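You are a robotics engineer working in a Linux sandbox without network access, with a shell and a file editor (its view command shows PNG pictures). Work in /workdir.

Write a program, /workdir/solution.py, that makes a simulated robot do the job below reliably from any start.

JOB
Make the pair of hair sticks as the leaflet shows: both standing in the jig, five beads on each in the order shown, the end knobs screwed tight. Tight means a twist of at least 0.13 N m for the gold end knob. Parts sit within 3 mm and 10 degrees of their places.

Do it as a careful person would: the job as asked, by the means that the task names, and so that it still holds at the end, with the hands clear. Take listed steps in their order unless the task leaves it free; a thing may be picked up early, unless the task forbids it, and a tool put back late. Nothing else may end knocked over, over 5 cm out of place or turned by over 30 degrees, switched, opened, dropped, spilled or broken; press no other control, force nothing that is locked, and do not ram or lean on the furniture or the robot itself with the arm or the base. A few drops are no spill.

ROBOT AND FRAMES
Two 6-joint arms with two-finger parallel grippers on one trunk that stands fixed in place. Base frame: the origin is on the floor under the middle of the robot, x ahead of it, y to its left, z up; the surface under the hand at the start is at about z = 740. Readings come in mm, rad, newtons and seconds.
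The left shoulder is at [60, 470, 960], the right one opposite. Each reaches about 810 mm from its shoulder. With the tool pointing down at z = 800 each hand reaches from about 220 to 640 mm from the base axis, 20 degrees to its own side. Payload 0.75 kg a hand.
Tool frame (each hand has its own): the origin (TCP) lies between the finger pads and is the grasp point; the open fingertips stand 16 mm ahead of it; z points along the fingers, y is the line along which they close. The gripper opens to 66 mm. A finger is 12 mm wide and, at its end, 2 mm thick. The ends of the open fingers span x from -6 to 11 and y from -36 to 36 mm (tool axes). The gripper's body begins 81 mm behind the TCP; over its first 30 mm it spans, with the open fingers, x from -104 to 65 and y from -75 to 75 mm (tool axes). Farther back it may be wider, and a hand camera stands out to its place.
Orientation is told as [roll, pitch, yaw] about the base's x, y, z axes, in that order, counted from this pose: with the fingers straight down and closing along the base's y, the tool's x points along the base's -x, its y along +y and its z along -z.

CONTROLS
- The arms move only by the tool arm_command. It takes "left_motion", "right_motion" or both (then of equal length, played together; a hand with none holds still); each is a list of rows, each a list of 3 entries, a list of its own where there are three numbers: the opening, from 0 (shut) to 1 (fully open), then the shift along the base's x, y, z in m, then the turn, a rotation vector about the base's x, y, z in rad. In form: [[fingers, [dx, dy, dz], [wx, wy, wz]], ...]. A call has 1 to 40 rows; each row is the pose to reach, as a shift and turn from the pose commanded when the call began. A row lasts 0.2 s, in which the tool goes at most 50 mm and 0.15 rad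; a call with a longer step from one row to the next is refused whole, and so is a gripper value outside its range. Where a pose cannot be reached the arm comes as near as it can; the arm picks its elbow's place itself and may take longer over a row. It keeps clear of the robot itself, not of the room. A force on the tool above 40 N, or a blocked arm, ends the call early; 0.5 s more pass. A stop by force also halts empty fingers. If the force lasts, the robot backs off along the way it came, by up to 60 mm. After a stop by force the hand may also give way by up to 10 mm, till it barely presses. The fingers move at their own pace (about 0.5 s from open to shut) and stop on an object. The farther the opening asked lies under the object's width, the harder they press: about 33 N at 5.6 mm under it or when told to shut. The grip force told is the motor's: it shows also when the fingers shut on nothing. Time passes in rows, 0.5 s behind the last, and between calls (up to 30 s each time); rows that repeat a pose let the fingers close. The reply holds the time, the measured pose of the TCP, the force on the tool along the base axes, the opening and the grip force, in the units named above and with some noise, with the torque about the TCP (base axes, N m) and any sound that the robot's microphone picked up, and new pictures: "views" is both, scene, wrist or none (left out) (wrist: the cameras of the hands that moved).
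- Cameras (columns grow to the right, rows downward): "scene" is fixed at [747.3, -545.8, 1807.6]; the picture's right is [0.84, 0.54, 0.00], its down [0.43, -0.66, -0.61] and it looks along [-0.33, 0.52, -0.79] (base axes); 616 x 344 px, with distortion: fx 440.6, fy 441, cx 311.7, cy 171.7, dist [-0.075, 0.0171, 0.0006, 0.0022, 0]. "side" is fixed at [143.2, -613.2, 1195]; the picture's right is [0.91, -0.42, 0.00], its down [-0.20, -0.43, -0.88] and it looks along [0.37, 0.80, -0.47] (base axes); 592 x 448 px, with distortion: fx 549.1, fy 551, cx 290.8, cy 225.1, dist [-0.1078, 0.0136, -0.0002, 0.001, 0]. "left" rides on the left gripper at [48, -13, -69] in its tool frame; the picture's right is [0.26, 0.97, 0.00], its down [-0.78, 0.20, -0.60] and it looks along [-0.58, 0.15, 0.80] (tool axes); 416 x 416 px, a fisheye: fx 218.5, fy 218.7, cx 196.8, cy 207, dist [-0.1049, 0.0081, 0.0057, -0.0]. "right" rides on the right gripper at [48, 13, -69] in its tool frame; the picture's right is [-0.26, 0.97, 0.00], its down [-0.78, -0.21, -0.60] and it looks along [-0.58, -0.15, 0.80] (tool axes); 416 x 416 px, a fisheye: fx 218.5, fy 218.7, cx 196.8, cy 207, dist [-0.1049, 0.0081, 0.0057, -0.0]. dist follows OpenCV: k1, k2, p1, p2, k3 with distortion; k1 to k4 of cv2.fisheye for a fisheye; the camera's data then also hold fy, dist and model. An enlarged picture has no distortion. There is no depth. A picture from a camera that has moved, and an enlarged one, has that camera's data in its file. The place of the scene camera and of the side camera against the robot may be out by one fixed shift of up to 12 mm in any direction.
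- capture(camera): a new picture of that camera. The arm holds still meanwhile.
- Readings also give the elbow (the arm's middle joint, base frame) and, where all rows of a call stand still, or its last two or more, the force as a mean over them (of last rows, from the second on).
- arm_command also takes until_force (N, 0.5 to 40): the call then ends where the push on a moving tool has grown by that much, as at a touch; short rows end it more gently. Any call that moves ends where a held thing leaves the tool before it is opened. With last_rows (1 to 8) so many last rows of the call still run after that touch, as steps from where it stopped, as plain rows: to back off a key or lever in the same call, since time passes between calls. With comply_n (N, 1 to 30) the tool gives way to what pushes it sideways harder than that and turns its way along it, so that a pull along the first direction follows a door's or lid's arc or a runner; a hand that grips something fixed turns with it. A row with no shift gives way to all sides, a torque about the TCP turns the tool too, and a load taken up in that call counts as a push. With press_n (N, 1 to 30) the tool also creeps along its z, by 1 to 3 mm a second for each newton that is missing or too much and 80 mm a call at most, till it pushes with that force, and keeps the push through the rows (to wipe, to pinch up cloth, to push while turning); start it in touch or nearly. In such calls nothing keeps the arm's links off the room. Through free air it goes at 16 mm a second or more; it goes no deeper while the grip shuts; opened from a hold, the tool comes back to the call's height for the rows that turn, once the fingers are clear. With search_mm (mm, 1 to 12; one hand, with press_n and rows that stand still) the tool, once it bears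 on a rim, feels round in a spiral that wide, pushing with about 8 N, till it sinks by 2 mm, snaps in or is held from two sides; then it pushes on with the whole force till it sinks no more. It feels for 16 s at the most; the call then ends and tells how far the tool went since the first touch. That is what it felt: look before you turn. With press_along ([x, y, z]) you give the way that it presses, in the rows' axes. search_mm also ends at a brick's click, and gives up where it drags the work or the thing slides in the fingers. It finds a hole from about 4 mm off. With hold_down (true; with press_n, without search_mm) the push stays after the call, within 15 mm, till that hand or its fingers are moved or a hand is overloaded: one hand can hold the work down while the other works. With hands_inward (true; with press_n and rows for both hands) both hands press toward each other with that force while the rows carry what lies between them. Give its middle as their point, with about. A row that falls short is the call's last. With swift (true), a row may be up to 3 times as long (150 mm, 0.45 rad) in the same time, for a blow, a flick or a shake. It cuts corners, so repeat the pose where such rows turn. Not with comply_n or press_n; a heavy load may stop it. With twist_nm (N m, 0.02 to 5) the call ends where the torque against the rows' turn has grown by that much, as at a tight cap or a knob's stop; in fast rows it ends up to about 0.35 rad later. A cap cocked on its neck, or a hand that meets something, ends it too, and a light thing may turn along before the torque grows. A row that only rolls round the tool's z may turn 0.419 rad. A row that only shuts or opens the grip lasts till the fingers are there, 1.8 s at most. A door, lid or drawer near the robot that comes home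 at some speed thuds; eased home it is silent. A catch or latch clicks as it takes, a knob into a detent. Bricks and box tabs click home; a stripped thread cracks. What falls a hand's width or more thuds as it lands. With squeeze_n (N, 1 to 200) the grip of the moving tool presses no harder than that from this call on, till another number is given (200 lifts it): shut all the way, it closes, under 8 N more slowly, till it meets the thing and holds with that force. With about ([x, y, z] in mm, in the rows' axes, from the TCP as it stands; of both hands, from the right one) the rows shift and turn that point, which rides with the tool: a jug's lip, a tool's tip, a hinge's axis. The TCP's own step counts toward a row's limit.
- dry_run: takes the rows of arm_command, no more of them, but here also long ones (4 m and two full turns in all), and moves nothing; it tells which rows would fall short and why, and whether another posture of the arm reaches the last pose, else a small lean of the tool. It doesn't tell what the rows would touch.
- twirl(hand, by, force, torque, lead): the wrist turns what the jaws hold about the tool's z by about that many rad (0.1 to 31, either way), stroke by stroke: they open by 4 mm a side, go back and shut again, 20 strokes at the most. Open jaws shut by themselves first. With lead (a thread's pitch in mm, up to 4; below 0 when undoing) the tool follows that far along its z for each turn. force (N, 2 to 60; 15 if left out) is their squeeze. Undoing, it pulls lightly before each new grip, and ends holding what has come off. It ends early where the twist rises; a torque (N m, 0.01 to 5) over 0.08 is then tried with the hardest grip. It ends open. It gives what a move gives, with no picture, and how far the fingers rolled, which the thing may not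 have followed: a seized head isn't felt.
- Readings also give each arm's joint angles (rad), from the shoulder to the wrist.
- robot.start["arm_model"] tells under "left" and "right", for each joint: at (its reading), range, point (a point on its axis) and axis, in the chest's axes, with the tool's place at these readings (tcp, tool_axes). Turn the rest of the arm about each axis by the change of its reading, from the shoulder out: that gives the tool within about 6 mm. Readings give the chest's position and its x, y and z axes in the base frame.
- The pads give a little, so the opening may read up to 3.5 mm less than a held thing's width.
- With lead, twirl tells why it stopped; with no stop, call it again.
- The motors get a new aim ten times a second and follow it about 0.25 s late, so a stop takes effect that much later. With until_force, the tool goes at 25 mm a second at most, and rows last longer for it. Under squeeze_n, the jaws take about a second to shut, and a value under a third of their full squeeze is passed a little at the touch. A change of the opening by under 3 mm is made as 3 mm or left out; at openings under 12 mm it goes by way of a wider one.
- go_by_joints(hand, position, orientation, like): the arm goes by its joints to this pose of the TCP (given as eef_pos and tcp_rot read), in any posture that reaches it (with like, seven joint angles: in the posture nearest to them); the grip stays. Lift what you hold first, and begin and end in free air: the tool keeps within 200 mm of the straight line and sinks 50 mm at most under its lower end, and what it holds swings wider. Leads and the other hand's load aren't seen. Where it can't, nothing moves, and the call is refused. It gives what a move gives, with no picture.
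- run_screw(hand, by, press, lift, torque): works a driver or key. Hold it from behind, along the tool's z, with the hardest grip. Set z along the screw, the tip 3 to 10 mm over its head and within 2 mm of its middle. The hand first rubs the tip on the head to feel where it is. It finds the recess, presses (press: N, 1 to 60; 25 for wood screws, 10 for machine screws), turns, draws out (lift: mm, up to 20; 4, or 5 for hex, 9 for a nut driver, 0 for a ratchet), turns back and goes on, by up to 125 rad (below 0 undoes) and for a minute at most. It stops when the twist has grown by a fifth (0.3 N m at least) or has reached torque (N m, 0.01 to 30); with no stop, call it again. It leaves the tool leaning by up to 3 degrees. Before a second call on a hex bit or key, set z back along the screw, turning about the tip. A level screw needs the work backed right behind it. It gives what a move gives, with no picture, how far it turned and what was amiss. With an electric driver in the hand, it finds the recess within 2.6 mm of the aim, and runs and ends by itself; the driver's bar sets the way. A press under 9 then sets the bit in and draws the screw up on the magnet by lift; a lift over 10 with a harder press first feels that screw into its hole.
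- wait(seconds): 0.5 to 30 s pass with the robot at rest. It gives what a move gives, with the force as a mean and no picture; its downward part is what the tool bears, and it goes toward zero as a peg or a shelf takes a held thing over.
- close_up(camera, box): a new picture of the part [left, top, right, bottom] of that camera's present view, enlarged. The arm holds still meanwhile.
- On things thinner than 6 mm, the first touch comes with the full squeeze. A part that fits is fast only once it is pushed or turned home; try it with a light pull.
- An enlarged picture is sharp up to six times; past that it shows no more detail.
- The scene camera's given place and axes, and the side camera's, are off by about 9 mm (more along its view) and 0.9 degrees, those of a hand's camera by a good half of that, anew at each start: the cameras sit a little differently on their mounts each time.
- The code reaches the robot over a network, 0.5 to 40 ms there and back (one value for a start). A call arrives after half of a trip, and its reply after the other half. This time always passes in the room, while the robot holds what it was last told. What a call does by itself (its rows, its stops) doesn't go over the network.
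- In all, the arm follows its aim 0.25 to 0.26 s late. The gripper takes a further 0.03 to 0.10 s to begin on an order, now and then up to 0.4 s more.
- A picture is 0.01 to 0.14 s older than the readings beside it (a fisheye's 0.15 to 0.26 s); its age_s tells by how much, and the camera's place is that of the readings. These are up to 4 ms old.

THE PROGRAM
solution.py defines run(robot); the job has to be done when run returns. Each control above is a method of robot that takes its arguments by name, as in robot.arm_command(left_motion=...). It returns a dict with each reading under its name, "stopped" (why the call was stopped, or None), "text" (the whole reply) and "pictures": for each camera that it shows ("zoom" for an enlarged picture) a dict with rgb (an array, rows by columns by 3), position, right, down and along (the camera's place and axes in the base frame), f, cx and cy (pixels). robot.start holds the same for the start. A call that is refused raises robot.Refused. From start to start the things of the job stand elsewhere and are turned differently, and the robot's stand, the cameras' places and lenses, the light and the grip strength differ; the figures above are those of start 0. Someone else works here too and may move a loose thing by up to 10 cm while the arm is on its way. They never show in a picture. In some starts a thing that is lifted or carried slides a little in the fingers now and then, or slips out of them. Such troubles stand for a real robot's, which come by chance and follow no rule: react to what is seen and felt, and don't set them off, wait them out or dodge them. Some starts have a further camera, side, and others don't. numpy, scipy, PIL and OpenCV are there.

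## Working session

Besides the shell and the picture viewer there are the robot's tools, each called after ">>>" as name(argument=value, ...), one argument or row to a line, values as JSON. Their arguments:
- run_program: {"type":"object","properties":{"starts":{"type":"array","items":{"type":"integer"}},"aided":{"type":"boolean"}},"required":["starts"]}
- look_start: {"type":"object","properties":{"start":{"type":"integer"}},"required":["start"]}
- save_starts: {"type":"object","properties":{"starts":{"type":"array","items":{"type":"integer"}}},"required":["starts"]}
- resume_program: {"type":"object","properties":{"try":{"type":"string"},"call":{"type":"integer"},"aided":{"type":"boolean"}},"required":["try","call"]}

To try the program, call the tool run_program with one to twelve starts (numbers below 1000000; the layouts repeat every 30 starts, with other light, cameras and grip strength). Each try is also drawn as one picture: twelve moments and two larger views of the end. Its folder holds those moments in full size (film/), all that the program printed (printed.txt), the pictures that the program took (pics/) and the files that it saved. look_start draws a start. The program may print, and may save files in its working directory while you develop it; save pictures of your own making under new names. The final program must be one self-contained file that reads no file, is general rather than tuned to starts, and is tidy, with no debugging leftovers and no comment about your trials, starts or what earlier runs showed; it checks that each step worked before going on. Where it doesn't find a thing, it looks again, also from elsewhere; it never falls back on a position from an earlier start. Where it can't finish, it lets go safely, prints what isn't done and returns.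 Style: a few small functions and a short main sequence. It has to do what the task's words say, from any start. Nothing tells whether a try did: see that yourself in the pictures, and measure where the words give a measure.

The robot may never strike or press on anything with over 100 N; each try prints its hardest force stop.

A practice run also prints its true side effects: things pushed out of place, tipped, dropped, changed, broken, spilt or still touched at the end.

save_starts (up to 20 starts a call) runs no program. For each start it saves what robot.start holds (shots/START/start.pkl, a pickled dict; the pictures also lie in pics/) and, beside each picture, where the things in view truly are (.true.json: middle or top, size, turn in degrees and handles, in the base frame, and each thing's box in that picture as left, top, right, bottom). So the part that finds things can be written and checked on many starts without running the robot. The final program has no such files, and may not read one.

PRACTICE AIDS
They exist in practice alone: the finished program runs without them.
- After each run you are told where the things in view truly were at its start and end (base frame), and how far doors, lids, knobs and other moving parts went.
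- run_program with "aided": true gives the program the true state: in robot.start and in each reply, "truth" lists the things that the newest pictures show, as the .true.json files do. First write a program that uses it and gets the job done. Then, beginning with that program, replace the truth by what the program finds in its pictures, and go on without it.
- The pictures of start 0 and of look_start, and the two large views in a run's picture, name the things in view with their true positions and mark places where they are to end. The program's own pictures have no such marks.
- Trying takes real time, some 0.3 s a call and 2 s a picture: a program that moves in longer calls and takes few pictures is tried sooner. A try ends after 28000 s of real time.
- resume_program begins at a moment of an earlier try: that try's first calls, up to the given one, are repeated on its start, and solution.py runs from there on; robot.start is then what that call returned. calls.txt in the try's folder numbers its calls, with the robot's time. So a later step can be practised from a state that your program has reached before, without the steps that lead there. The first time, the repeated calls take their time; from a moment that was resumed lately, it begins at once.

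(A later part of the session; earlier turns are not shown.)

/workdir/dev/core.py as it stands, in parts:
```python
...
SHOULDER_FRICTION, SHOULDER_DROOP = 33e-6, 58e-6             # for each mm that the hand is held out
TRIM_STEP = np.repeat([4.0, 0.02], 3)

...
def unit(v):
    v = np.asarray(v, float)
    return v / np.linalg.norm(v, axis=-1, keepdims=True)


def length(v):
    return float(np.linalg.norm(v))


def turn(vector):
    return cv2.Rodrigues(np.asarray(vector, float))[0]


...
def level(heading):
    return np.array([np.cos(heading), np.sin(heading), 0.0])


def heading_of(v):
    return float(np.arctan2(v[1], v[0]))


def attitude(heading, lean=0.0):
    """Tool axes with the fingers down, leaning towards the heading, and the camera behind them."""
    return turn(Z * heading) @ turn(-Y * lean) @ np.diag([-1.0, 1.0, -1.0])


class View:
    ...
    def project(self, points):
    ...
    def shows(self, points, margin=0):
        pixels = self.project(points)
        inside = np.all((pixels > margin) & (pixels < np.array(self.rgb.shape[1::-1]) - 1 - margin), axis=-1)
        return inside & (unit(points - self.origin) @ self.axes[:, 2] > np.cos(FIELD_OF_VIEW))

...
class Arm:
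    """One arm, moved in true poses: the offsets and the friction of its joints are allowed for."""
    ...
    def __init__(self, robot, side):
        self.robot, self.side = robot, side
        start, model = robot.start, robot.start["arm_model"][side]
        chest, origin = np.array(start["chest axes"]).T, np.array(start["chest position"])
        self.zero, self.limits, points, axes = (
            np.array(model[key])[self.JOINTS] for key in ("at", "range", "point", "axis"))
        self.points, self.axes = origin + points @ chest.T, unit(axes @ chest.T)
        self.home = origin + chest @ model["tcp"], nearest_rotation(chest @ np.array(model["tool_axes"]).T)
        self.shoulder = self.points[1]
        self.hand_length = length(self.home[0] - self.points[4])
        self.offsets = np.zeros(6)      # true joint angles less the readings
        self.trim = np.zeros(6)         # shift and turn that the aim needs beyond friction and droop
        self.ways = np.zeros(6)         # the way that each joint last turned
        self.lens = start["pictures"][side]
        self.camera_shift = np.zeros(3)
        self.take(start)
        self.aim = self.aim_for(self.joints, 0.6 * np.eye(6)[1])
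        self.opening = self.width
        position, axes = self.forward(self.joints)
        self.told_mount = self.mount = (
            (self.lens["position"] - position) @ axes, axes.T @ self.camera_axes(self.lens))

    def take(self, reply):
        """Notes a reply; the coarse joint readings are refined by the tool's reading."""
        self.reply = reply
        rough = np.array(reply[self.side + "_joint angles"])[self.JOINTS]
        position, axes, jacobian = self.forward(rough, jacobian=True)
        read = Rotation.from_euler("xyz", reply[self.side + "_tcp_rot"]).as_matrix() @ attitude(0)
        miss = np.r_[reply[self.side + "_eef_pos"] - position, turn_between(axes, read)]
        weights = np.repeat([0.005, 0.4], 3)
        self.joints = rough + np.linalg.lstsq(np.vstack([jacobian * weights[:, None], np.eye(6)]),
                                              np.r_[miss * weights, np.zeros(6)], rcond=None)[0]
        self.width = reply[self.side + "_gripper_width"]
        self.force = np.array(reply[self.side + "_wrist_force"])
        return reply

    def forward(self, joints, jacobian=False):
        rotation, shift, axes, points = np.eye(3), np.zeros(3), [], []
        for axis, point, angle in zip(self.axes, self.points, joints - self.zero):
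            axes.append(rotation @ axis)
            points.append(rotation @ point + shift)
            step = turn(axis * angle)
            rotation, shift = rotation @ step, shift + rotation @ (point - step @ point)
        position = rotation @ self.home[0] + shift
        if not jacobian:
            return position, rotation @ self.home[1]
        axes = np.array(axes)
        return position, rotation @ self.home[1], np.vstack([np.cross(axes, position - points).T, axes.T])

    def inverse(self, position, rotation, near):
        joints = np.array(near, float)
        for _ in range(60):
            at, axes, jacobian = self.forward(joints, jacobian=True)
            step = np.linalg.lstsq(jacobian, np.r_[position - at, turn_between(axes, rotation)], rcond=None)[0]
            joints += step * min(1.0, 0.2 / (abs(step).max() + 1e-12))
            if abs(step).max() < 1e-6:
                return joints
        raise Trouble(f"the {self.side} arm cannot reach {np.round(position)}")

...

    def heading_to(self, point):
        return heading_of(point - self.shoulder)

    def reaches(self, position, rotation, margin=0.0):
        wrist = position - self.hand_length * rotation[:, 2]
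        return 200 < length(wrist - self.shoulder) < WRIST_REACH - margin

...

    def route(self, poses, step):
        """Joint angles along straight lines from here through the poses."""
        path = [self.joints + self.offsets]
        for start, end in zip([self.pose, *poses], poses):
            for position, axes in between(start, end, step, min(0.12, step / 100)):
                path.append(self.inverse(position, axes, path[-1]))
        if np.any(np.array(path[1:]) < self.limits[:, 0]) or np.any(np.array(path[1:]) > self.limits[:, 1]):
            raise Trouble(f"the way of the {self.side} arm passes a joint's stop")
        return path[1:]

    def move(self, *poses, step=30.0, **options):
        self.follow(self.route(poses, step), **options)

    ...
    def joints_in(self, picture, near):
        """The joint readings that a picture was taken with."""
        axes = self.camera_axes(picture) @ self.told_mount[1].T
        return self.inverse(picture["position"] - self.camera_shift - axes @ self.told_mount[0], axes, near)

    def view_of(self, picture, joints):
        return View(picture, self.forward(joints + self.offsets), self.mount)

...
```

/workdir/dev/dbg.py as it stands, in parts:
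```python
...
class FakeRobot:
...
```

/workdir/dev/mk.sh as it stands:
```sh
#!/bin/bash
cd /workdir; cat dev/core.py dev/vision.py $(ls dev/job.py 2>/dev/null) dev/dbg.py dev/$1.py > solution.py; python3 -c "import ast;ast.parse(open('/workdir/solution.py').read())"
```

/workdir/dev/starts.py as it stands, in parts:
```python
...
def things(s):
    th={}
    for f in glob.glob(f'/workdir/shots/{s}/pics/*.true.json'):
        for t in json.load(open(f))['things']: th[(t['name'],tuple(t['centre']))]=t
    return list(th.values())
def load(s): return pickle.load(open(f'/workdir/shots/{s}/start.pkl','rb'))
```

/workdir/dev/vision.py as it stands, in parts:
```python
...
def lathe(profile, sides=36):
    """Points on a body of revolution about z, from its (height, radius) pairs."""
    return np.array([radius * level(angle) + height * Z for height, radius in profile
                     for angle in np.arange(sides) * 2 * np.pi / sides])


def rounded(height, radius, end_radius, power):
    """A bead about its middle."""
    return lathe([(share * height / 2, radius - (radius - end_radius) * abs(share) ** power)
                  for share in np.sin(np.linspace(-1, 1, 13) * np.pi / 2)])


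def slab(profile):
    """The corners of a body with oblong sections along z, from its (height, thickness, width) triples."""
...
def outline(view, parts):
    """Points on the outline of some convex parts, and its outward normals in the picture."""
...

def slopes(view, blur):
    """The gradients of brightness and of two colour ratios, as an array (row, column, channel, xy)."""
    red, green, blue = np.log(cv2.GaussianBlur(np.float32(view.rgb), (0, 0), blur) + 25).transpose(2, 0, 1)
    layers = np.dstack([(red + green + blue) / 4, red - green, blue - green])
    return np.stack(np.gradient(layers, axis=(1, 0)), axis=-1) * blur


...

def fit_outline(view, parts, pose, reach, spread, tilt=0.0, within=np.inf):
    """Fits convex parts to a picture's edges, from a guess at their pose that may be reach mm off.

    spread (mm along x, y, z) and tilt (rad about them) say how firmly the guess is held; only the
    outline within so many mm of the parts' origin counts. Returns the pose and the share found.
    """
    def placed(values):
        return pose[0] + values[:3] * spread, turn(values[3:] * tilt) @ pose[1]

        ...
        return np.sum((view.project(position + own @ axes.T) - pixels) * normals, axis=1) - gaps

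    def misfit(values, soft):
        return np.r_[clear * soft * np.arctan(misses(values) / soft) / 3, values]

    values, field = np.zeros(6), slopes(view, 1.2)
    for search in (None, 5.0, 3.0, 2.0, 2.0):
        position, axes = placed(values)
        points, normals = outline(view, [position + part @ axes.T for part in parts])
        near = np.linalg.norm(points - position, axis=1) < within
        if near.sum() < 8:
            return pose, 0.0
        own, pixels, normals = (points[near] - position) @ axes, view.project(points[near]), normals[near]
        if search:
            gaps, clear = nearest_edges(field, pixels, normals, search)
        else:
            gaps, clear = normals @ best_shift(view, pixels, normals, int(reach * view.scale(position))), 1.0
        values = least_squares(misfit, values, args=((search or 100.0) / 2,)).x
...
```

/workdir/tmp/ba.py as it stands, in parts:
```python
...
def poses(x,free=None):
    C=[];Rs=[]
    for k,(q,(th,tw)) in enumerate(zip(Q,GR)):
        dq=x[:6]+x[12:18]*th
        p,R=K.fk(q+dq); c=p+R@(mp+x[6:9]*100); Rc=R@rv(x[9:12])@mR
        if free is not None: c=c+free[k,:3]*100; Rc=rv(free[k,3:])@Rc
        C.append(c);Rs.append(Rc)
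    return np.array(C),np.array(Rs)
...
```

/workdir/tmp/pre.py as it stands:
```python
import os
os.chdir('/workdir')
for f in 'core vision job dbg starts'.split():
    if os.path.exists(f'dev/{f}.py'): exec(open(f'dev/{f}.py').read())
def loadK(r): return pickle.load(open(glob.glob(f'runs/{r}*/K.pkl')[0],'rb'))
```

View /workdir/tmp/m.png

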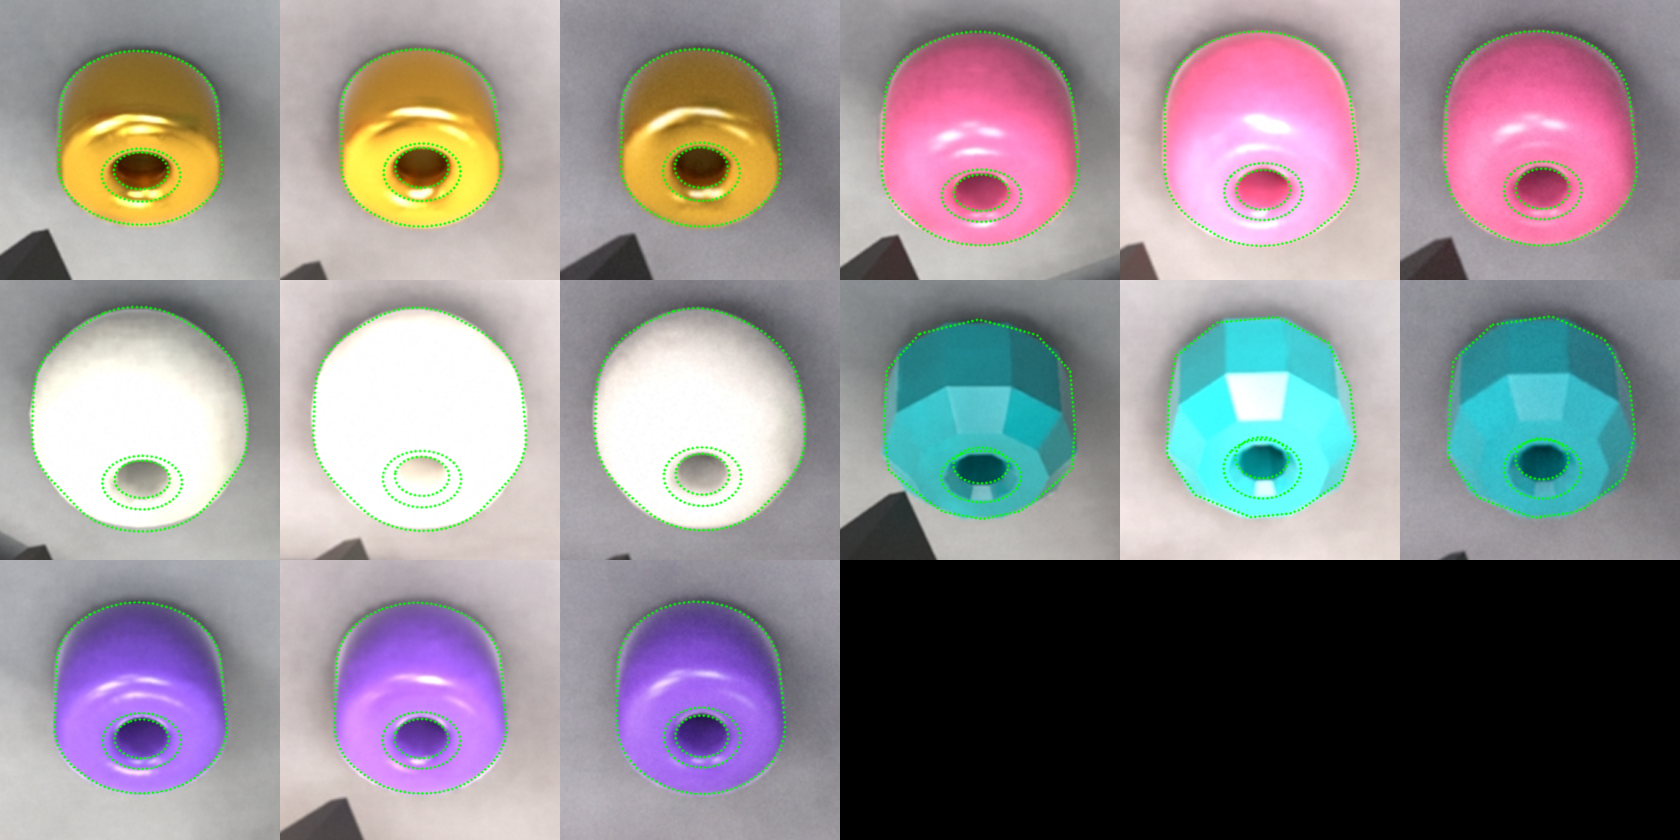

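```bash
cd /workdir && python3 - <<'EOF'
s=open('dev/vision.py').read()
s=s.replace('''def rounded(height, radius, end_radius, power):
    """A bead about its middle."""
    return lathe([(share * height / 2, radius - (radius - end_radius) * abs(share) ** power)
                  for share in np.sin(np.linspace(-1, 1, 13) * np.pi / 2)])


''','')
s=s.replace('''    red, green, blue = np.log(cv2.GaussianBlur(np.float32(view.rgb), (0, 0), blur) + 25).transpose(2, 0, 1)
    layers = np.dstack([(red + green + blue) / 4, red - green, blue - green])
''','''    layers = colours(cv2.GaussianBlur(np.float32(view.rgb), (0, 0), blur)) * np.float32([0.75, 1, 1])
''')
s=s.replace('''def slopes(''','''def colours(rgb):
    """The logarithms of brightness, of red to green and of blue to green."""
    red, green, blue = np.moveaxis(np.log(np.float32(rgb) + 20), -1, 0)
    return np.stack([(red + green + blue) / 3, red - green, blue - green], axis=-1)


def slopes(''')
s=s.replace('tilt=0.0, within=np.inf):','tilt=0.0, within=np.inf, marks=()):')
s=s.replace('''        points, normals = outline(view, [position + part @ axes.T for part in parts])
''','''        points, normals = map(np.vstack, zip(*(outline(view, [position + part @ axes.T for part in group])
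                                               for group in [parts, *([mark] for mark in marks)])))
''')
s+='''

# ---------------------------------------------------------------- maps

MAP_STEP = 1.5
MAP = np.stack(np.meshgrid(np.arange(120, 760, MAP_STEP), np.arange(-480, 600, MAP_STEP), [0.0], indexing="ij"),
               axis=-1)[:, :, 0]


def plan_of(view, height):
    """The colours of a picture, redrawn as a map of the plane at that height; dark where it shows nothing."""
    points = MAP + height * Z
    seen = view.shows(points) & (unit(view.origin - points)[..., 2] > 0.55)
    return colours(cv2.remap(view.rgb, np.float32(view.project(points)), None, cv2.INTER_LINEAR) * seen[..., None])


def mean_around(layer, outer, inner=-1.0):
    """The mean of a map over a disc or a ring about each of its points."""
    steps = np.arange(-int(outer / MAP_STEP), int(outer / MAP_STEP) + 1) * MAP_STEP
    distance = np.hypot(*np.meshgrid(steps, steps))
    ring = np.float32((inner < distance) & (distance <= outer))
    return cv2.filter2D(np.float32(layer), -1, ring / ring.sum())


def likeness(plan, tint, width=0.33):
    return np.exp(-np.sum((plan[..., 1:] - tint) ** 2, axis=-1) / width ** 2)


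def peaks_of(score, least, height):
    """The places where a map peaks, best first."""
    top = (score >= cv2.dilate(score, np.ones((13, 13)))) & (score > least)
    return list(MAP[top][np.argsort(-score[top])] + height * Z)


def blobs(plan, tint, radius, height):
    """Places of round patches of a tint, or of light ones if the tint is neutral."""
    if any(tint):
        like = likeness(plan, tint)
    else:
        ground = cv2.medianBlur(np.uint8(plan[..., 0] * 45), 41) / 45
        like = likeness(plan, tint, 0.2) * np.clip((plan[..., 0] - ground) / 0.12, 0, 1)
    return peaks_of(mean_around(like, 0.9 * radius) - 2 * mean_around(like, 2.2 * radius, 1.5 * radius), 0.2, height)
'''
open('dev/vision.py','w').write(s)
EOF
cat > tmp/v8.py <<'EOF'
exec(open('/workdir/tmp/pre.py').read())
TINT={'gold':((.25,-.8),7.5),'pink':((.55,.29),9),'white':((0,0),10),'teal':((-.85,.03),9),'purple':((.33,.63),8),'orange':((.65,-.55),9),'green':((-.5,-.6),9)}
rows=[]
for s in (0,4,13):
    K=pickle.load(open(f'runs/015_start{s}/K.pkl','rb')); T=things(s); ims=[]
    for side,shots,cal in zip(('left','right'),K['shots'],K['cal']):
        A=Arm(FakeRobot(K['start'][0]),side); A.told_mount,A.camera_shift,A.mount,A.offsets=cal
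        for i in ((0,13) if side=='left' else (9,13)):
            v=A.view_of(*shots[i]); t=time.time(); plan=plan_of(v,751)
            im=cv2.remap(v.rgb,np.float32(v.project(MAP+751*Z)),None,1); out=[]
            for n,(tint,r) in TINT.items():
                for p in blobs(plan,tint,r,751):
                    near=min(T,key=lambda t:length(np.array(t['centre'][:2])-p[:2])); d=length(np.array(near['centre'][:2])-p[:2])
                    ij=(int((p[1]+480)/1.5),int((p[0]-120)/1.5)); good=d<22 and n in near['name']
                    out.append(n[:2]+('' if good else '?'))
                    if not good: cv2.circle(im,ij,9,(255,0,0),1)
                    if good and s==4: out[-1]+=str(mean_around(plan,5)[ij[1],ij[0],1:])
            print(s,side,i,round(time.time()-t,2),' '.join(out))
            ims.append(im[:,260:720] if side=='left' else im[:,80:540])
    rows.append(np.hstack(ims))
cv2.imwrite('tmp/m.png',np.vstack(rows)[...,::-1])
EOF
python3 tmp/v8.py
```

```text
0 left 0 0.33 go go pi wh? wh? wh? wh? wh? wh? wh? wh? wh? wh? wh? wh? wh? wh? or
0 left 13 0.31 go wh? wh? wh? wh? wh? wh? wh? wh? wh? wh? wh? wh? wh? wh? wh? or
0 right 9 0.31 go go go? pi wh wh? wh? wh? wh? wh? wh? wh? wh? wh? wh? wh? wh? wh? wh? wh? wh? wh? wh? wh? wh? wh? wh? wh? wh? wh wh? wh wh? wh? wh? wh? te te pu pu or gr?
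0 right 13 0.31 go pi pi wh wh? wh wh? wh? wh? wh? wh? wh? wh? wh? wh? wh? wh? wh? wh? wh? wh? wh? wh? wh? wh? wh? wh? wh? wh? wh? wh? wh? wh? wh? wh? wh? wh? wh? wh? te pu pu pu? gr?
4 left 0 0.28 go[ 0.25 -0.55] go? go? wh? wh? wh? wh? wh? wh? wh? wh? wh? wh? wh? or[ 0.67 -0.56]
4 left 13 0.29 go? go? pi[0.59 0.17] wh? wh[ 0.08 -0.05] wh? wh? wh? wh? wh? wh? wh? wh? wh? wh? wh? or[ 0.46 -0.31]
4 right 9 0.32 go[ 0.05 -0.52] pi? pi? pi[0.24 0.19] pi[0.25 0.19] wh[0. 0.] wh? wh? wh? wh? wh[ 0. -0.] wh? wh? wh? wh? wh? wh? wh? wh? wh? wh? wh? wh? wh? wh? wh? wh? wh? wh? wh? wh? wh? wh? wh? wh? wh? wh? wh? wh? wh? wh? wh? wh? wh? wh? wh? wh? wh? wh? wh? wh? wh? wh? wh? wh? wh? wh? wh? wh? wh? te[-0.88  0.  ] te? pu[0.35 0.51] pu[0.36 0.45] gr?
4 right 13 0.3 pi[0.37 0.23] pi[0.29 0.21] pi? wh[ 0. -0.] wh? wh? wh? wh? wh[ 0. -0.] wh? wh? wh? wh? wh? wh? wh? wh? wh? wh? wh? wh? wh? wh? wh? wh? wh? wh? wh? wh? wh? wh? wh? wh? wh? wh? wh? wh? wh? wh? wh? wh? wh? wh? wh? te[-0.74  0.01] pu[0.36 0.54] gr?
13 left 0 0.3 go go wh? wh? wh? wh? wh? wh? wh? wh? wh? wh?
13 left 13 0.29 go go go? go? wh? wh? wh? wh? wh? wh? wh? wh? wh? wh? wh? wh?
13 right 9 0.3 go go pi pi pi? pi? wh wh wh? wh? wh? wh? wh? wh? wh? wh? wh? wh? wh? wh? wh? wh? wh? wh? wh? wh? wh? wh? wh? wh? wh? wh? wh? wh? wh? wh? wh? wh? wh? wh? wh? wh? wh? wh? wh? wh? wh? wh? wh? wh? wh? wh? wh? wh? wh? wh? te? te pu pu or gr?
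13 right 13 0.3 go pi pi wh wh wh? wh? wh? wh? wh? wh? wh? wh? wh? wh? wh? wh? wh? wh? wh? wh? wh? wh? wh? wh? wh? wh? wh? wh? wh? wh? wh? wh? wh? wh? wh? wh? wh? wh? wh? wh? wh? wh? wh? wh? wh? te te pu pu or gr?
```

View /workdir/tmp/m.png

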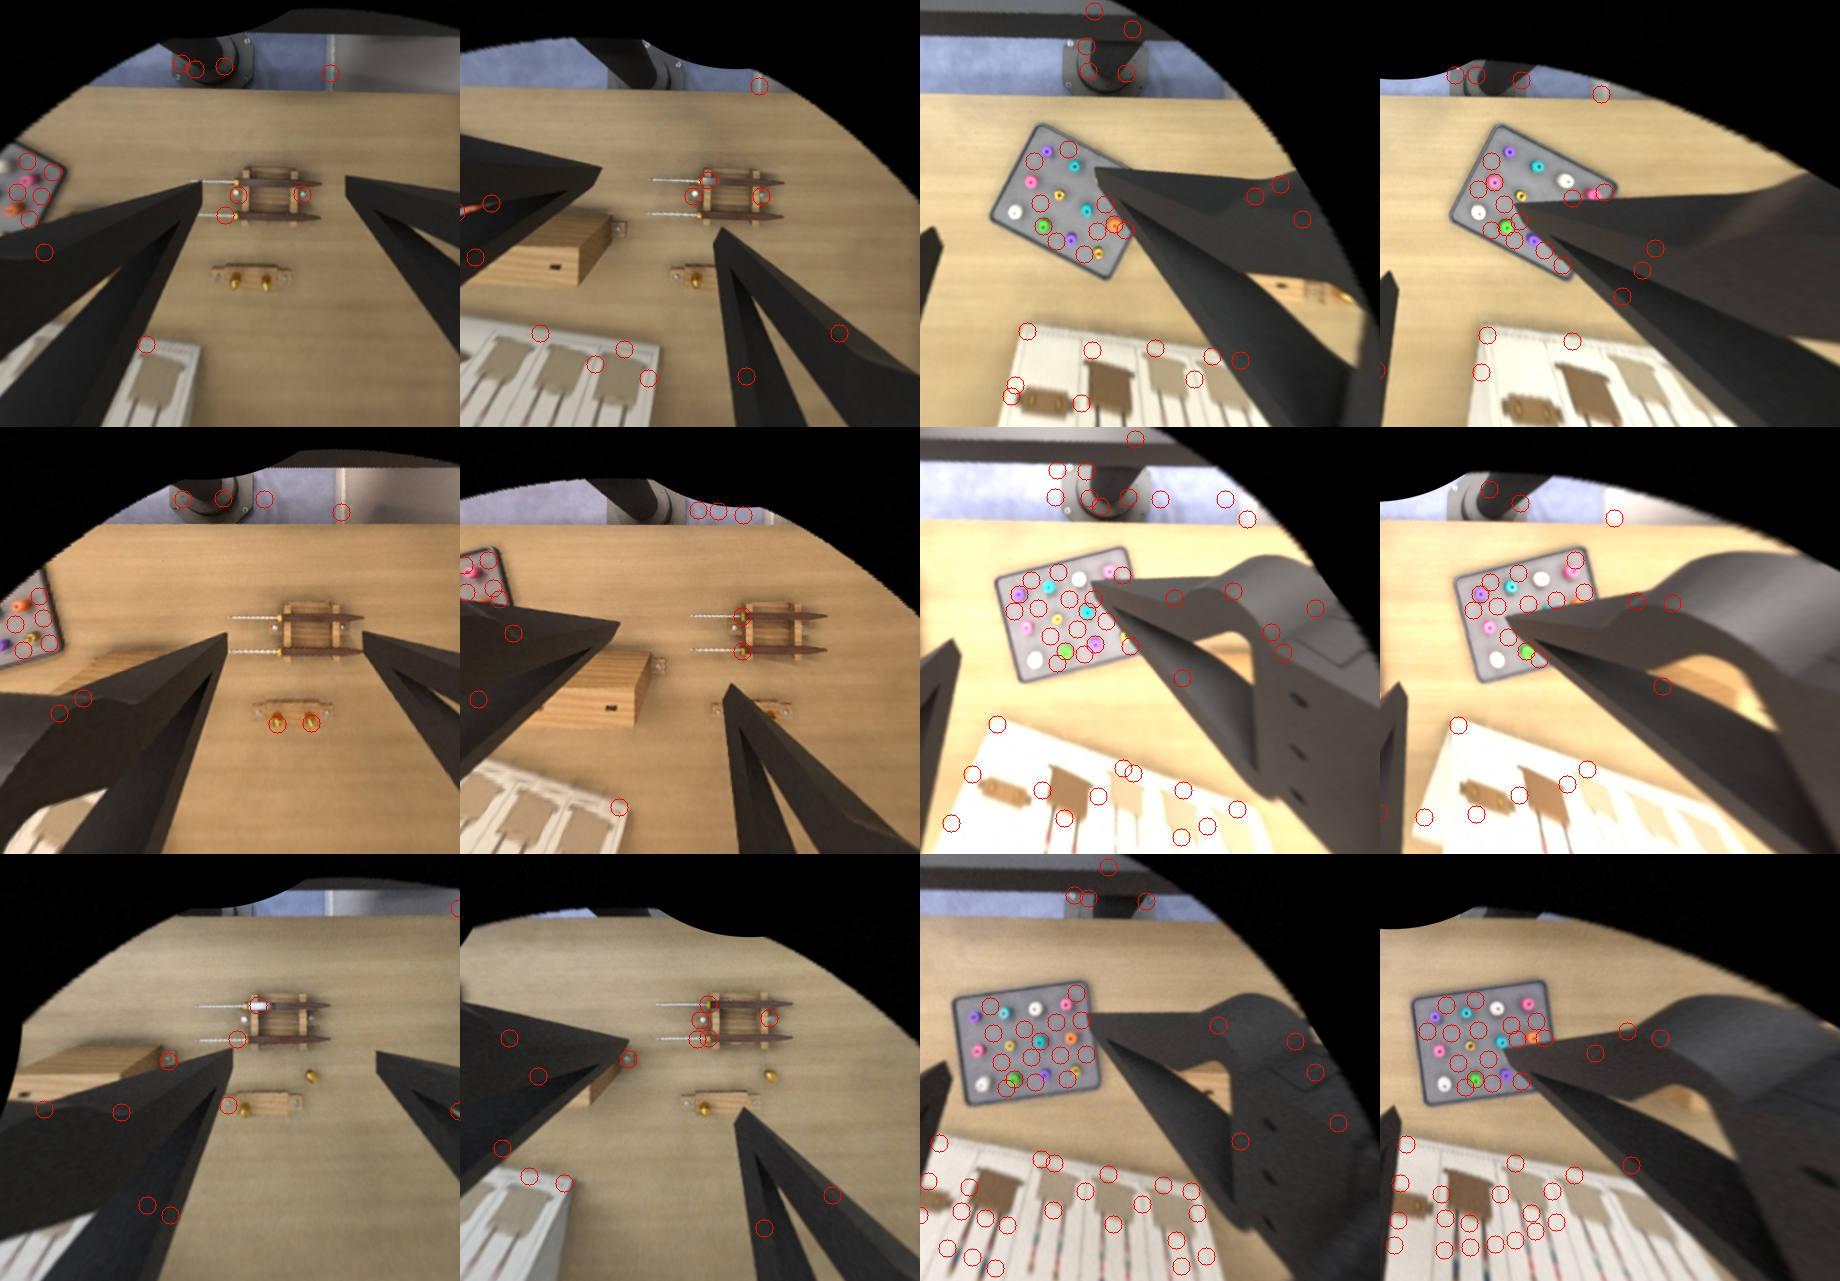

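```bash
cd /workdir && python3 - <<'EOF'
s=open('dev/vision.py').read()
a=s.index('def mean_around(')
s=s[:a]+'''def mean_around(plan, radius):
    steps = np.arange(-int(radius / MAP_STEP), int(radius / MAP_STEP) + 1) * MAP_STEP
    disc = np.float32(np.hypot(*np.meshgrid(steps, steps)) <= radius)
    return cv2.filter2D(plan, -1, disc / disc.sum())


def spots(view, height, radius, least=0.12):
    """(place, colour, colour around it) of the patches that differ from their ground on every side, clearest first."""
    plan = plan_of(view, height)
    inside, near = mean_around(plan, 0.75 * radius), mean_around(plan, 0.4 * radius)
    around = np.array([np.roll(near, np.rint((radius + 7) / MAP_STEP * level(angle)[:2]).astype(int), (0, 1))
                       for angle in np.arange(12) * np.pi / 6])
    contrast = mean_around(np.linalg.norm(around - inside, axis=-1).min(axis=0), 0.4 * radius)
    top = np.argwhere((contrast >= cv2.dilate(contrast, np.ones((15, 15)))) & (contrast > least))
    return [(MAP[i, j] + height * Z, inside[i, j], np.median(around[:, i, j], axis=0))
            for i, j in sorted(top, key=lambda at: -contrast[tuple(at)])]


def has_hue(colour, hue, leeway):
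    """Whether a colour has about this hue; the hue None stands for white or grey."""
    if hue is None:
        return length(colour[1:]) < 0.5 * leeway
    return length(colour[1:]) > 0.2 and unit(colour[1:]) @ level(hue)[:2] > np.cos(leeway)
'''
open('dev/vision.py','w').write(s)
EOF
cat > tmp/v8.py <<'EOF'
exec(open('/workdir/tmp/pre.py').read())
HUE={'gold':-1.25,'pink':.53,'white':None,'teal':3.12,'purple':1.05}
for s in (0,4,13):
    K=pickle.load(open(f'runs/015_start{s}/K.pkl','rb')); T=[t for t in things(s) if 'tray' not in t['name']]; ims=[]
    for side,shots,cal in zip(('left','right'),K['shots'],K['cal']):
        A=Arm(FakeRobot(K['start'][0]),side); A.told_mount,A.camera_shift,A.mount,A.offsets=cal
        for i in ((0,13) if side=='left' else (9,13)):
            v=A.view_of(*shots[i]); t=time.time(); S=spots(v,751,8.5); out=[]
            for p,c,g in S:
                near=min(T,key=lambda t:length(np.array(t['centre'][:2])-p[:2])); d=length(np.array(near['centre'][:2])-p[:2])
                ks=[k[:2] for k,h in HUE.items() if has_hue(c,h,.4) and (h is not None or c[0]>g[0])]
                if ks: out.append('/'.join(ks)+':'+(near['name'][:2] if d<22 else '?')+('(%d,%.2f)'%(np.degrees(np.arctan2(c[2],c[1])),length(c[1:])) if s==4 else ''))
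            print(s,side,i,round(time.time()-t,2),len(S),' '.join(out))
        for i in range(14):
            v=A.view_of(*shots[i]); S=[p for p,c,g in spots(v,819,4,0.25) if c[0]<g[0]-.3 and has_hue(g,-1.05,.4)]
            P=[(a,b) for a,b in itertools.combinations(S,2) if abs(length(a-b)-80)<7]
            if s==4 or i in (0,6,9,10): print('   slots',i,len(S),[np.r_[a[:2],b[:2]].round().tolist() for a,b in P][:4])
EOF
python3 tmp/v8.py
```

```text
0 left 0 0.34 67 wh:? wh:? wh:? wh:? wh:? go:go wh:? wh:? go:go pi:pi wh:? wh:? wh:? wh:? wh:? wh:? wh:? go:? wh:? go:? go:? wh:? wh:? wh:? go:? go:? wh:? go:? wh:? wh:? wh:? wh:? wh:? wh:? wh:? wh:? go:? go:? go:? go:? wh:? go:? go:? go:br go:? wh:? wh:? go:? go:? wh:? wh:?
0 left 13 0.19 77 wh:? wh:? wh:? wh:? wh:? wh:? wh:? wh:? wh:te go:go go:? wh:? wh:? wh:? wh:? wh:? wh:? wh:? go:? wh:? wh:? go:? wh:? go:? wh:? go:? go:? wh:? wh:? go:? go:? go:? wh:? wh:? go:? go:? go:go go:? go:? wh:br go:? wh:? wh:? wh:? go:? go:? wh:? wh:? go:? go:? go:? wh:? go:? go:?
   slots 0 4 [[476.0, 310.0, 400.0, 278.0]]
   slots 6 4 [[468.0, 108.0, 465.0, 28.0]]
   slots 9 6 [[468.0, 106.0, 465.0, 28.0]]
   slots 10 6 []
0 right 9 0.2 95 te:te te:te wh:? wh:? wh:? wh:? wh:? pu:pu go:or go:go pu:pu go:go wh:? pi:pi go:? go:? go:? go:? go:? go:? go:? wh:? go:? wh:wh wh:? wh:? wh:? wh:? wh:? wh:? go:? go:? wh:? wh:? wh:? go:? go:? go:? wh:? go:? go:? go:? go:? go:? wh:? wh:? wh:? wh:? wh:? wh:?
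0 right 13 0.19 74 wh:? te:te wh:? wh:? wh:? wh:? wh:? pu:pu wh:? wh:? go:go pu:pu pi:pi pi:pi wh:? wh:? wh:? wh:? wh:? go:? wh:wh wh:wh wh:? wh:? wh:? go:? go:? go:? go:? wh:? go:? wh:? wh:? go:? wh:? wh:? wh:? wh:? wh:? wh:? go:?
   slots 0 0 []
   slots 6 2 [[486.0, 32.0, 488.0, 112.0]]
   slots 9 0 []
   slots 10 1 []
4 left 0 0.2 71 wh:?(-57,0.19) wh:?(-29,0.11) wh:?(-39,0.07) go:go(-66,1.07) wh:?(-30,0.05) go:go(-65,1.04) go:go(-64,0.60) wh:?(-41,0.06) wh:?(-41,0.06) wh:?(-43,0.11) go:?(-53,0.33) go:?(-51,0.33) go:?(-53,0.33) go:?(-52,0.33) go:?(-56,0.20) wh:?(-33,0.06) go:?(-53,0.34) go:?(-52,0.34) go:?(-52,0.34) wh:?(-38,0.09) go:?(-51,0.33) wh:?(-56,0.17) go:?(-55,0.24) go:?(-51,0.27) go:?(-52,0.34) wh:?(-55,0.10) go:?(-51,0.29) go:?(-51,0.35) go:?(-51,0.31) go:?(-51,0.30) wh:?(70,0.03) go:?(-50,0.31) go:?(-51,0.33) wh:?(71,0.03) go:?(-51,0.36) wh:?(-40,0.07) wh:?(-56,0.17) go:?(-49,0.33) go:?(-50,0.30) go:?(-51,0.32) go:?(-51,0.36) go:?(-52,0.31) go:?(-54,0.32) go:?(-52,0.37) go:?(-52,0.31) go:?(-52,0.32) go:?(-50,0.30) wh:?(-45,0.08) go:?(-50,0.30) go:?(-61,0.52) wh:?(-39,0.16)
4 left 13 0.32 86 wh:?(68,0.06) wh:?(67,0.05) wh:?(71,0.05) go:?(-55,0.20) wh:?(58,0.05) wh:?(-50,0.07) wh:?(-55,0.18) go:?(-56,0.23) wh:?(-53,0.17) pi:pi(12,0.70) wh:?(73,0.06) go:?(-54,0.53) wh:?(35,0.09) wh:?(-36,0.05) wh:?(-55,0.18) go:go(-58,0.78) wh:?(-40,0.10) wh:?(-41,0.10) go:?(-55,0.23) go:?(-51,0.38) wh:?(-33,0.05) go:?(-51,0.33) wh:wh(-47,0.09) go:?(-53,0.37) go:?(-52,0.39) wh:?(-41,0.07) wh:wh(-31,0.03) wh:?(-50,0.04) go:?(-49,0.29) go:?(-48,0.28) go:?(-50,0.28) wh:or(-27,0.13) go:?(-49,0.29) go:?(-50,0.32) go:?(-51,0.32) go:?(-52,0.33) go:?(-53,0.33) go:?(-51,0.31) go:?(-61,0.69) wh:?(-56,0.10) go:?(-49,0.29) go:?(-51,0.30) go:?(-55,0.27) go:?(-51,0.33) go:?(-52,0.32) go:?(-51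,0.35) go:?(-49,0.30) go:?(-50,0.32) go:?(-56,0.23) wh:?(-56,0.11) go:?(-60,0.67) go:?(-52,0.33) go:?(-51,0.29) go:?(-50,0.31) go:?(-52,0.33) wh:?(-36,0.06) wh:?(-37,0.11) go:?(-51,0.30) go:?(-52,0.31) go:?(-49,0.45) go:?(-51,0.37) wh:?(-46,0.05) go:?(-51,0.32) wh:?(-49,0.04) go:?(-50,0.49) go:?(-54,0.32)
   slots 0 4 []
   slots 1 5 [[428.0, 354.0, 388.0, 291.0], [388.0, 291.0, 382.0, 369.0]]
   slots 2 6 []
   slots 3 2 []
   slots 4 6 [[483.0, 87.0, 484.0, 168.0]]
   slots 5 3 []
   slots 6 3 [[484.0, 88.0, 484.0, 170.0]]
   slots 7 5 [[483.0, 88.0, 483.0, 170.0]]
   slots 8 4 [[388.0, 50.0, 309.0, 27.0]]
   slots 9 3 [[483.0, 90.0, 483.0, 170.0]]
   slots 10 6 [[483.0, 170.0, 402.0, 192.0], [483.0, 170.0, 490.0, 86.0]]
   slots 11 3 []
   slots 12 5 [[483.0, 87.0, 484.0, 168.0]]
   slots 13 4 [[492.0, 346.0, 417.0, 312.0]]
4 right 9 0.2 121 te:te(179,1.10) wh:?(0,0.00) wh:?(-77,0.15) wh:?(-75,0.00) wh:?(-89,0.12) te:te(179,0.85) wh:?(-40,0.05) wh:?(-43,0.08) wh:?(-31,0.06) pu:pu(54,0.58) wh:?(-26,0.08) wh:?(-59,0.09) pi/pu:pu(50,0.54) go:go(-84,0.47) wh:?(5,0.03) wh:?(-26,0.03) go:go(-76,0.34) go:?(-59,0.24) go:?(-62,0.23) wh:?(5,0.15) go:?(-58,0.25) wh:?(18,0.01) go:?(-56,0.29) go:?(-58,0.24) wh:?(9,0.01) wh:?(13,0.03) wh:?(18,0.01) go:?(-57,0.28) go:?(-59,0.26) wh:?(-71,0.11) wh:?(-87,0.03) go:?(-57,0.27) go:?(-56,0.28) wh:?(26,0.01) pi:?(7,0.25) go:?(-61,0.24) go:?(-51,0.23) wh:?(-21,0.01) go:?(-64,0.22) go:?(-60,0.23) go:?(-56,0.23) go:?(-54,0.23) go:?(-58,0.22) go:?(-62,0.22) wh:?(30,0.03) wh:?(-20,0.09) pi/pu:pi(39,0.27) go:?(-63,0.24) go:?(-50,0.21) go:?(-51,0.23) pi/pu:pi(39,0.30) wh:?(-32,0.01) wh:wh(-86,0.00) pi:?(7,0.22) go:?(-50,0.27) go:?(-51,0.23) wh:?(-33,0.01) go:?(-55,0.23) wh:?(-32,0.02) go:?(-56,0.22) go:?(-56,0.23) wh:?(-22,0.01) wh:?(-24,0.12) wh:?(-30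,0.13) go:?(-56,0.22) go:?(-50,0.23) go:?(-55,0.23) go:?(-54,0.20) wh:?(-32,0.03) wh:?(12,0.05) wh:?(9,0.16) wh:?(-34,0.09) go:?(-50,0.24)
4 right 13 0.22 112 wh:?(0,0.00) wh:?(97,0.05) wh:?(102,0.05) wh:?(-91,0.00) wh:?(-56,0.07) te:te(179,0.74) wh:?(94,0.07) wh:?(-62,0.14) wh:?(3,0.06) pu:pu(55,0.61) wh:?(118,0.03) wh:?(-28,0.07) wh:?(3,0.06) wh:?(2,0.04) wh:?(2,0.05) wh:?(4,0.06) wh:?(4,0.05) wh:?(-32,0.02) wh:?(3,0.07) wh:?(-48,0.08) wh:?(4,0.19) wh:?(-78,0.08) wh:?(4,0.06) wh:?(3,0.06) wh:?(-6,0.10) wh:?(-35,0.04) wh:?(-19,0.01) wh:?(13,0.04) wh:?(66,0.08) go:?(-60,0.21) wh:?(-69,0.01) te:te(179,0.20) pi:pi(28,0.47) wh:?(3,0.05) pi:?(7,0.21) go:?(-58,0.23) go:?(-56,0.24) go:?(-54,0.25) wh:?(-53,0.16) go:?(-58,0.23) pi:pi(35,0.36) wh:?(-88,0.00) wh:?(-11,0.19) wh:?(-88,0.01) wh:?(-58,0.09) wh:go(-20,0.06) go:?(-60,0.22) wh:?(5,0.16) wh:wh(-67,0.00) go:?(-52,0.20) wh:go(-19,0.07) wh:?(31,0.03) wh:wh(-29,0.00) go:?(-54,0.22) go:?(-54,0.22) go:?(-54,0.20) go:?(-56,0.20) go:?(-63,0.23) wh:pu(-30,0.14) go:?(-61,0.26)
   slots 0 1 []
   slots 1 1 []
   slots 2 0 []
   slots 3 0 []
   slots 4 1 []
   slots 5 0 []
   slots 6 0 []
   slots 7 0 []
   slots 8 0 []
   slots 9 0 []
   slots 10 1 []
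   slots 11 0 []
   slots 12 0 []
   slots 13 0 []
13 left 0 0.19 63 wh:? wh:? wh:? wh:? wh:? wh:? wh:? wh:? go:go wh:? wh:? wh:? go:go wh:? wh:? wh:? wh:? go:? wh:? wh:? wh:? wh:? wh:? wh:? wh:? wh:? wh:? wh:? wh:? wh:? wh:br wh:? wh:? wh:? wh:? go:? wh:? wh:? wh:? wh:? go:?
13 left 13 0.19 63 wh:? wh:? wh:? wh:? wh:? wh:? wh:? wh:? wh:? wh:? wh:? go:go wh:? wh:? go:go wh:? wh:pi wh:go wh:? wh:? wh:? wh:? wh:? wh:? wh:? wh:? wh:? wh:? wh:? wh:? go:br wh:? wh:? wh:? wh:? wh:? wh:pi go:? go:? wh:? go:? go:? go:? go:?
   slots 0 2 []
   slots 6 3 [[432.0, 123.0, 432.0, 40.0]]
   slots 9 3 [[432.0, 123.0, 434.0, 44.0]]
   slots 10 4 [[430.0, 40.0, 430.0, 123.0], [430.0, 123.0, 399.0, 204.0]]
13 right 9 0.2 109 te:te wh:? wh:? wh:? wh:? pu:pu pi:pi go:go pu:pu wh:? go:go te:te pi:pi wh:? wh:? wh:wh go:? go:? wh:? wh:? wh:wh go:? wh:? go:? wh:? wh:? wh:? wh:? wh:? wh:? go:? wh:? wh:? wh:? wh:? wh:? wh:? wh:? wh:? wh:? wh:? wh:? wh:? wh:?
13 right 13 0.2 107 wh:? te:te wh:? wh:? wh:? wh:? wh:? te:te wh:? pu:pu pu:pu wh:? pi:pi wh:? pi:pi go:go wh:wh wh:? wh:? wh:wh wh:? wh:? wh:? wh:? wh:? go:? wh:? wh:? wh:? wh:? wh:? wh:? wh:? wh:? wh:? wh:pu wh:? wh:? go:? wh:? wh:? wh:? wh:? go:? wh:? wh:? wh:? wh:?
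   slots 0 0 []
   slots 6 2 [[438.0, 32.0, 440.0, 112.0]]
   slots 9 1 []
   slots 10 0 []
```

```bash
cd /workdir && python3 - <<'EOF'
s=open('dev/vision.py').read()
s=s.replace('''    contrast = mean_around(np.linalg.norm(around - inside, axis=-1).min(axis=0), 0.4 * radius)
''','''    ground = np.median(around, axis=0)
    away = (inside - ground) / (np.linalg.norm(inside - ground, axis=-1, keepdims=True) + 1e-3)
    contrast = mean_around(np.sum((inside - around) * away, axis=-1).min(axis=0), 0.4 * radius)
''').replace("np.median(around[:, i, j], axis=0))","ground[i, j])").replace("least=0.12","least=0.08")
open('dev/vision.py','w').write(s)
EOF
cat > tmp/v8.py <<'EOF'
exec(open('/workdir/tmp/pre.py').read())
HUE={'gold':-1.25,'pink':.53,'white':None,'teal':3.12,'purple':1.05}
for s in (0,4,13):
    K=pickle.load(open(f'runs/015_start{s}/K.pkl','rb')); T=[t for t in things(s) if 'tray' not in t['name']]; ims=[]
    for side,shots,cal in zip(('left','right'),K['shots'],K['cal']):
        A=Arm(FakeRobot(K['start'][0]),side); A.told_mount,A.camera_shift,A.mount,A.offsets=cal
        for i in ((0,13) if side=='left' else (9,13)):
            v=A.view_of(*shots[i]); t=time.time(); S=spots(v,751,8.5); out=[]
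            for p,c,g in S:
                near=min(T,key=lambda t:length(np.array(t['centre'][:2])-p[:2])); d=length(np.array(near['centre'][:2])-p[:2])
                tabletop=has_hue(g,-1.05,.4) or has_hue(g,None,.3)
                ks=[k[:2] for k,h in HUE.items() if has_hue(c,h,.4) and (length(c[1:])>length(g[1:])+.1 if h is not None else c[0]>g[0]) and tabletop and g[0]>4.4]
                if ks: out.append('/'.join(ks)+':'+(near['name'][:2] if d<22 else '?'))
            print(s,side,i,round(time.time()-t,2),len(S),' '.join(out))
EOF
python3 tmp/v8.py
```

```text
0 left 0 0.42 4 go:go go:go pi:pi
0 left 13 0.28 6 go:go wh:? wh:br
0 right 9 0.3 22 te:te te:te pu:pu go:or go:go pu:pu go:go pi:pi wh:wh
0 right 13 0.29 27 te:te pu:pu pu:pu go:go pi:pi pi:pi wh:wh wh:wh
4 left 0 0.29 7 go:go go:go go:go
4 left 13 0.3 8 pi:pi wh:wh go:go go:? go:?
4 right 9 0.3 26 te:te te:te pu:pu pi/pu:pu go:go go:go pi/pu:pi pi/pu:pi wh:wh wh:wh
4 right 13 0.32 40 te:te pu:pu pi:pi pi:pi wh:wh wh:wh go:? go:?
13 left 0 0.3 6 go:go go:go wh:br
13 left 13 0.29 3 go:go go:go
13 right 9 0.32 27 te:te pu:pu pi:pi go:go pu:pu go:go te:te wh:wh pi:pi wh:wh
13 right 13 0.29 30 te:te te:te pu:pu pu:pu pi:pi pi:pi go:go wh:wh wh:wh go:?
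```

```bash
cd /workdir && python3 - <<'EOF'
s=open('dev/core.py').read()
a=s.index('    def forward(self'); b=s.index('    def inverse(self')
s=s[:a]+'''    def chain(self, joints):
        """The tool's position and axes, its Jacobian, and a point on each joint."""
        rotation, shift, axes, points = np.eye(3), self.shift, [], []
        for axis, point, angle in zip(self.axes, self.points, joints - self.zero):
            axes.append(rotation @ axis)
            points.append(rotation @ point + shift)
            step = turn(axis * angle)
            rotation, shift = rotation @ step, shift + rotation @ (point - step @ point)
        position = rotation @ self.home[0] + shift
        return position, rotation @ self.home[1], np.c_[np.cross(axes, position - points), axes].T, points

    def forward(self, joints):
        return self.chain(joints)[:2]

'''+s[b:]
s=s.replace("position, axes, jacobian = self.forward(rough, jacobian=True)","position, axes, jacobian, _ = self.chain(rough)")
s=s.replace("at, axes, jacobian = self.forward(joints, jacobian=True)","at, axes, jacobian, _ = self.chain(joints)")
s=s.replace('reply[self.side + "_eef_pos"] - position,','reply[self.side + "_eef_pos"] + self.shift - position,')
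s=s.replace('picture["position"] - self.camera_shift - axes @ self.told_mount[0]','picture["position"] + self.shift - self.camera_shift - axes @ self.told_mount[0]')
s=s.replace('''        self.ways = np.zeros(6)         # the way that each joint last turned
''','''        self.shift = np.zeros(3)        # from the arm's own reckoning to the frame that both arms share
''')
s=s.replace('''    def heading_to(self''','''    def displace(self, shift):
        self.shift, self.aim = self.shift + shift, (self.aim[0] + shift, self.aim[1])

    def heading_to(self''')
s=s.replace('''    def route(self, poses, step):
        """Joint angles along straight lines from here through the poses."""
        path = [self.joints + self.offsets]
        for start, end in zip([self.pose, *poses], poses):''','''    def route(self, poses, step, start=None):
        """Joint angles along straight lines through the poses, from here or from other angles."""
        path = [self.joints + self.offsets if start is None else start]
        for start, end in zip([self.forward(path[0]), *poses], poses):''')
s=s.replace('''    def move(self''','''    def posture(self, position, rotation):
        """The joint angles for a pose, with the elbow up and the wrist bent down; None if there are none."""
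        if not self.reaches(position, rotation, 10.0):
            return None
        outward = self.heading_to(position)
        roll = heading_of(turn(-Z * outward) @ rotation[:, 1]) - np.pi / 2
        try:
            joints = self.inverse(position, rotation, [-outward, 0.4, 1.6, 0, 1.1, -outward - wrapped(outward + roll)])
        except Trouble:
            return None
        return joints if joints[4] > 0.15 and self.within_limits(joints) else None

    def within_limits(self, joints):
        return bool(np.all((self.limits[:, 0] + 0.08 < joints) & (joints < self.limits[:, 1] - 0.08)))

    def clearance(self, joints, opening, obstacles):
        """The least distance from the hand and the forearm to some balls (x, y, z, radius)."""
        position, axes, _, (_, _, elbow, _, wrist, _) = self.chain(joints)
        local = (obstacles[:, :3] - position) @ axes
        boxes = HAND + FINGERS * opening / 2
        gaps = np.linalg.norm(local[:, None] - np.clip(local[:, None], boxes[:, 0], boxes[:, 1]), axis=-1).min(axis=1)
        share = np.clip((obstacles[:, :3] - wrist) @ (elbow - wrist) / length(elbow - wrist) ** 2, 0, 1)
        forearm = np.linalg.norm(obstacles[:, :3] - wrist - share[:, None] * (elbow - wrist), axis=1) - 45
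        return float(np.min(np.minimum(gaps, forearm) - obstacles[:, 3]))

    def move(self''')
s=s.replace('''        if np.any(np.array(path[1:]) < self.limits[:, 0]) or np.any(np.array(path[1:]) > self.limits[:, 1]):''','''        if not self.within_limits(np.array(path[1:])):''')
s=s.replace('''def heading_of(''','''def wrapped(angle):
    return (angle + np.pi) % (2 * np.pi) - np.pi


def heading_of(''')
s=s.replace('''TRIM_STEP =''','''# Boxes round the fingertips, the fingers, the camera, the body and the wrist; the first two widen with the opening.
HAND = np.array([[(-8, -7, -10), (8, 7, 18)], [(-20, -30, -81), (20, 30, -10)], [(25, -32, -81), (68, 32, -52)],
                 [(-104, -75, -130), (65, 75, -81)], [(-50, -50, -230), (50, 50, -130)]], float)
FINGERS = np.array([[-Y, Y]] * 2 + [[0 * Y, 0 * Y]] * 3)
TRIM_STEP =''')
open('dev/core.py','w').write(s)
EOF
cat > tmp/v9.py <<'EOF'
exec(open('/workdir/tmp/pre.py').read())
st=load(0)
for side in ('left','right'):
    A=Arm(FakeRobot(st),side); sg=np.sign(A.shoulder[1])
    for p in ([400,sg*100,770],[300,sg*400,770],[500,sg*60,960]):
        p=np.array(p,float); o=A.heading_to(p)
        for dh,lean in ((0,.4),(1,.4),(-1,.4),(2.5,.3),(-2.5,-.5),(0,.87),(0,-.7)):
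            j=A.posture(p,attitude(o+dh,lean)); print(side,p,round(o,2),dh,lean,j)
EOF
python3 tmp/v9.py | head -24
```

```text
left [400. 100. 770.] -0.83 0 0.4 [ 0.83  0.6   1.78 -0.    0.35 -0.  ]
left [400. 100. 770.] -0.83 1 0.4 [ 0.97  0.7   1.59 -0.54  0.76  1.52]
left [400. 100. 770.] -0.83 -1 0.4 None
left [400. 100. 770.] -0.83 2.5 0.3 None
left [400. 100. 770.] -0.83 -2.5 -0.5 [ 0.96  0.64  1.76 -0.78  0.5  -1.72]
left [400. 100. 770.] -0.83 0 0.87 None
left [400. 100. 770.] -0.83 0 -0.7 None
left [300. 400. 770.] -0.28 0 0.4 None
left [300. 400. 770.] -0.28 1 0.4 [ 0.59  0.22  2.6  -1.1   0.43  2.34]
left [300. 400. 770.] -0.28 -1 0.4 [-0.02  0.22  2.6   1.1   0.43 -2.35]
left [300. 400. 770.] -0.28 2.5 0.3 None
left [300. 400. 770.] -0.28 -2.5 -0.5 None
left [300. 400. 770.] -0.28 0 0.87 None
left [300. 400. 770.] -0.28 0 -0.7 [ 0.28  0.59  1.98 -0.    1.27 -0.  ]
left [500.  60. 960.] -0.75 0 0.4 [ 0.75  0.63  1.02 -0.    1.09 -0.  ]
left [500.  60. 960.] -0.75 1 0.4 None
left [500.  60. 960.] -0.75 -1 0.4 None
left [500.  60. 960.] -0.75 2.5 0.3 None
left [500.  60. 960.] -0.75 -2.5 -0.5 [ 0.86  0.65  1.01 -0.37  1.13 -2.29]
left [500.  60. 960.] -0.75 0 0.87 [ 0.75  0.41  1.58 -0.    0.28 -0.  ]
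left [500.  60. 960.] -0.75 0 -0.7 None
right [ 400. -100.  770.] 0.83 0 0.4 [ 0.83  0.6   1.78  0.    0.35 -0.  ]
right [ 400. -100.  770.] 0.83 1 0.4 [ 0.69  0.7   1.59  0.54  0.76 -1.52]
right [ 400. -100.  770.] 0.83 -1 0.4 [ 0.97  0.7   1.59 -0.54  0.76  1.52]
```

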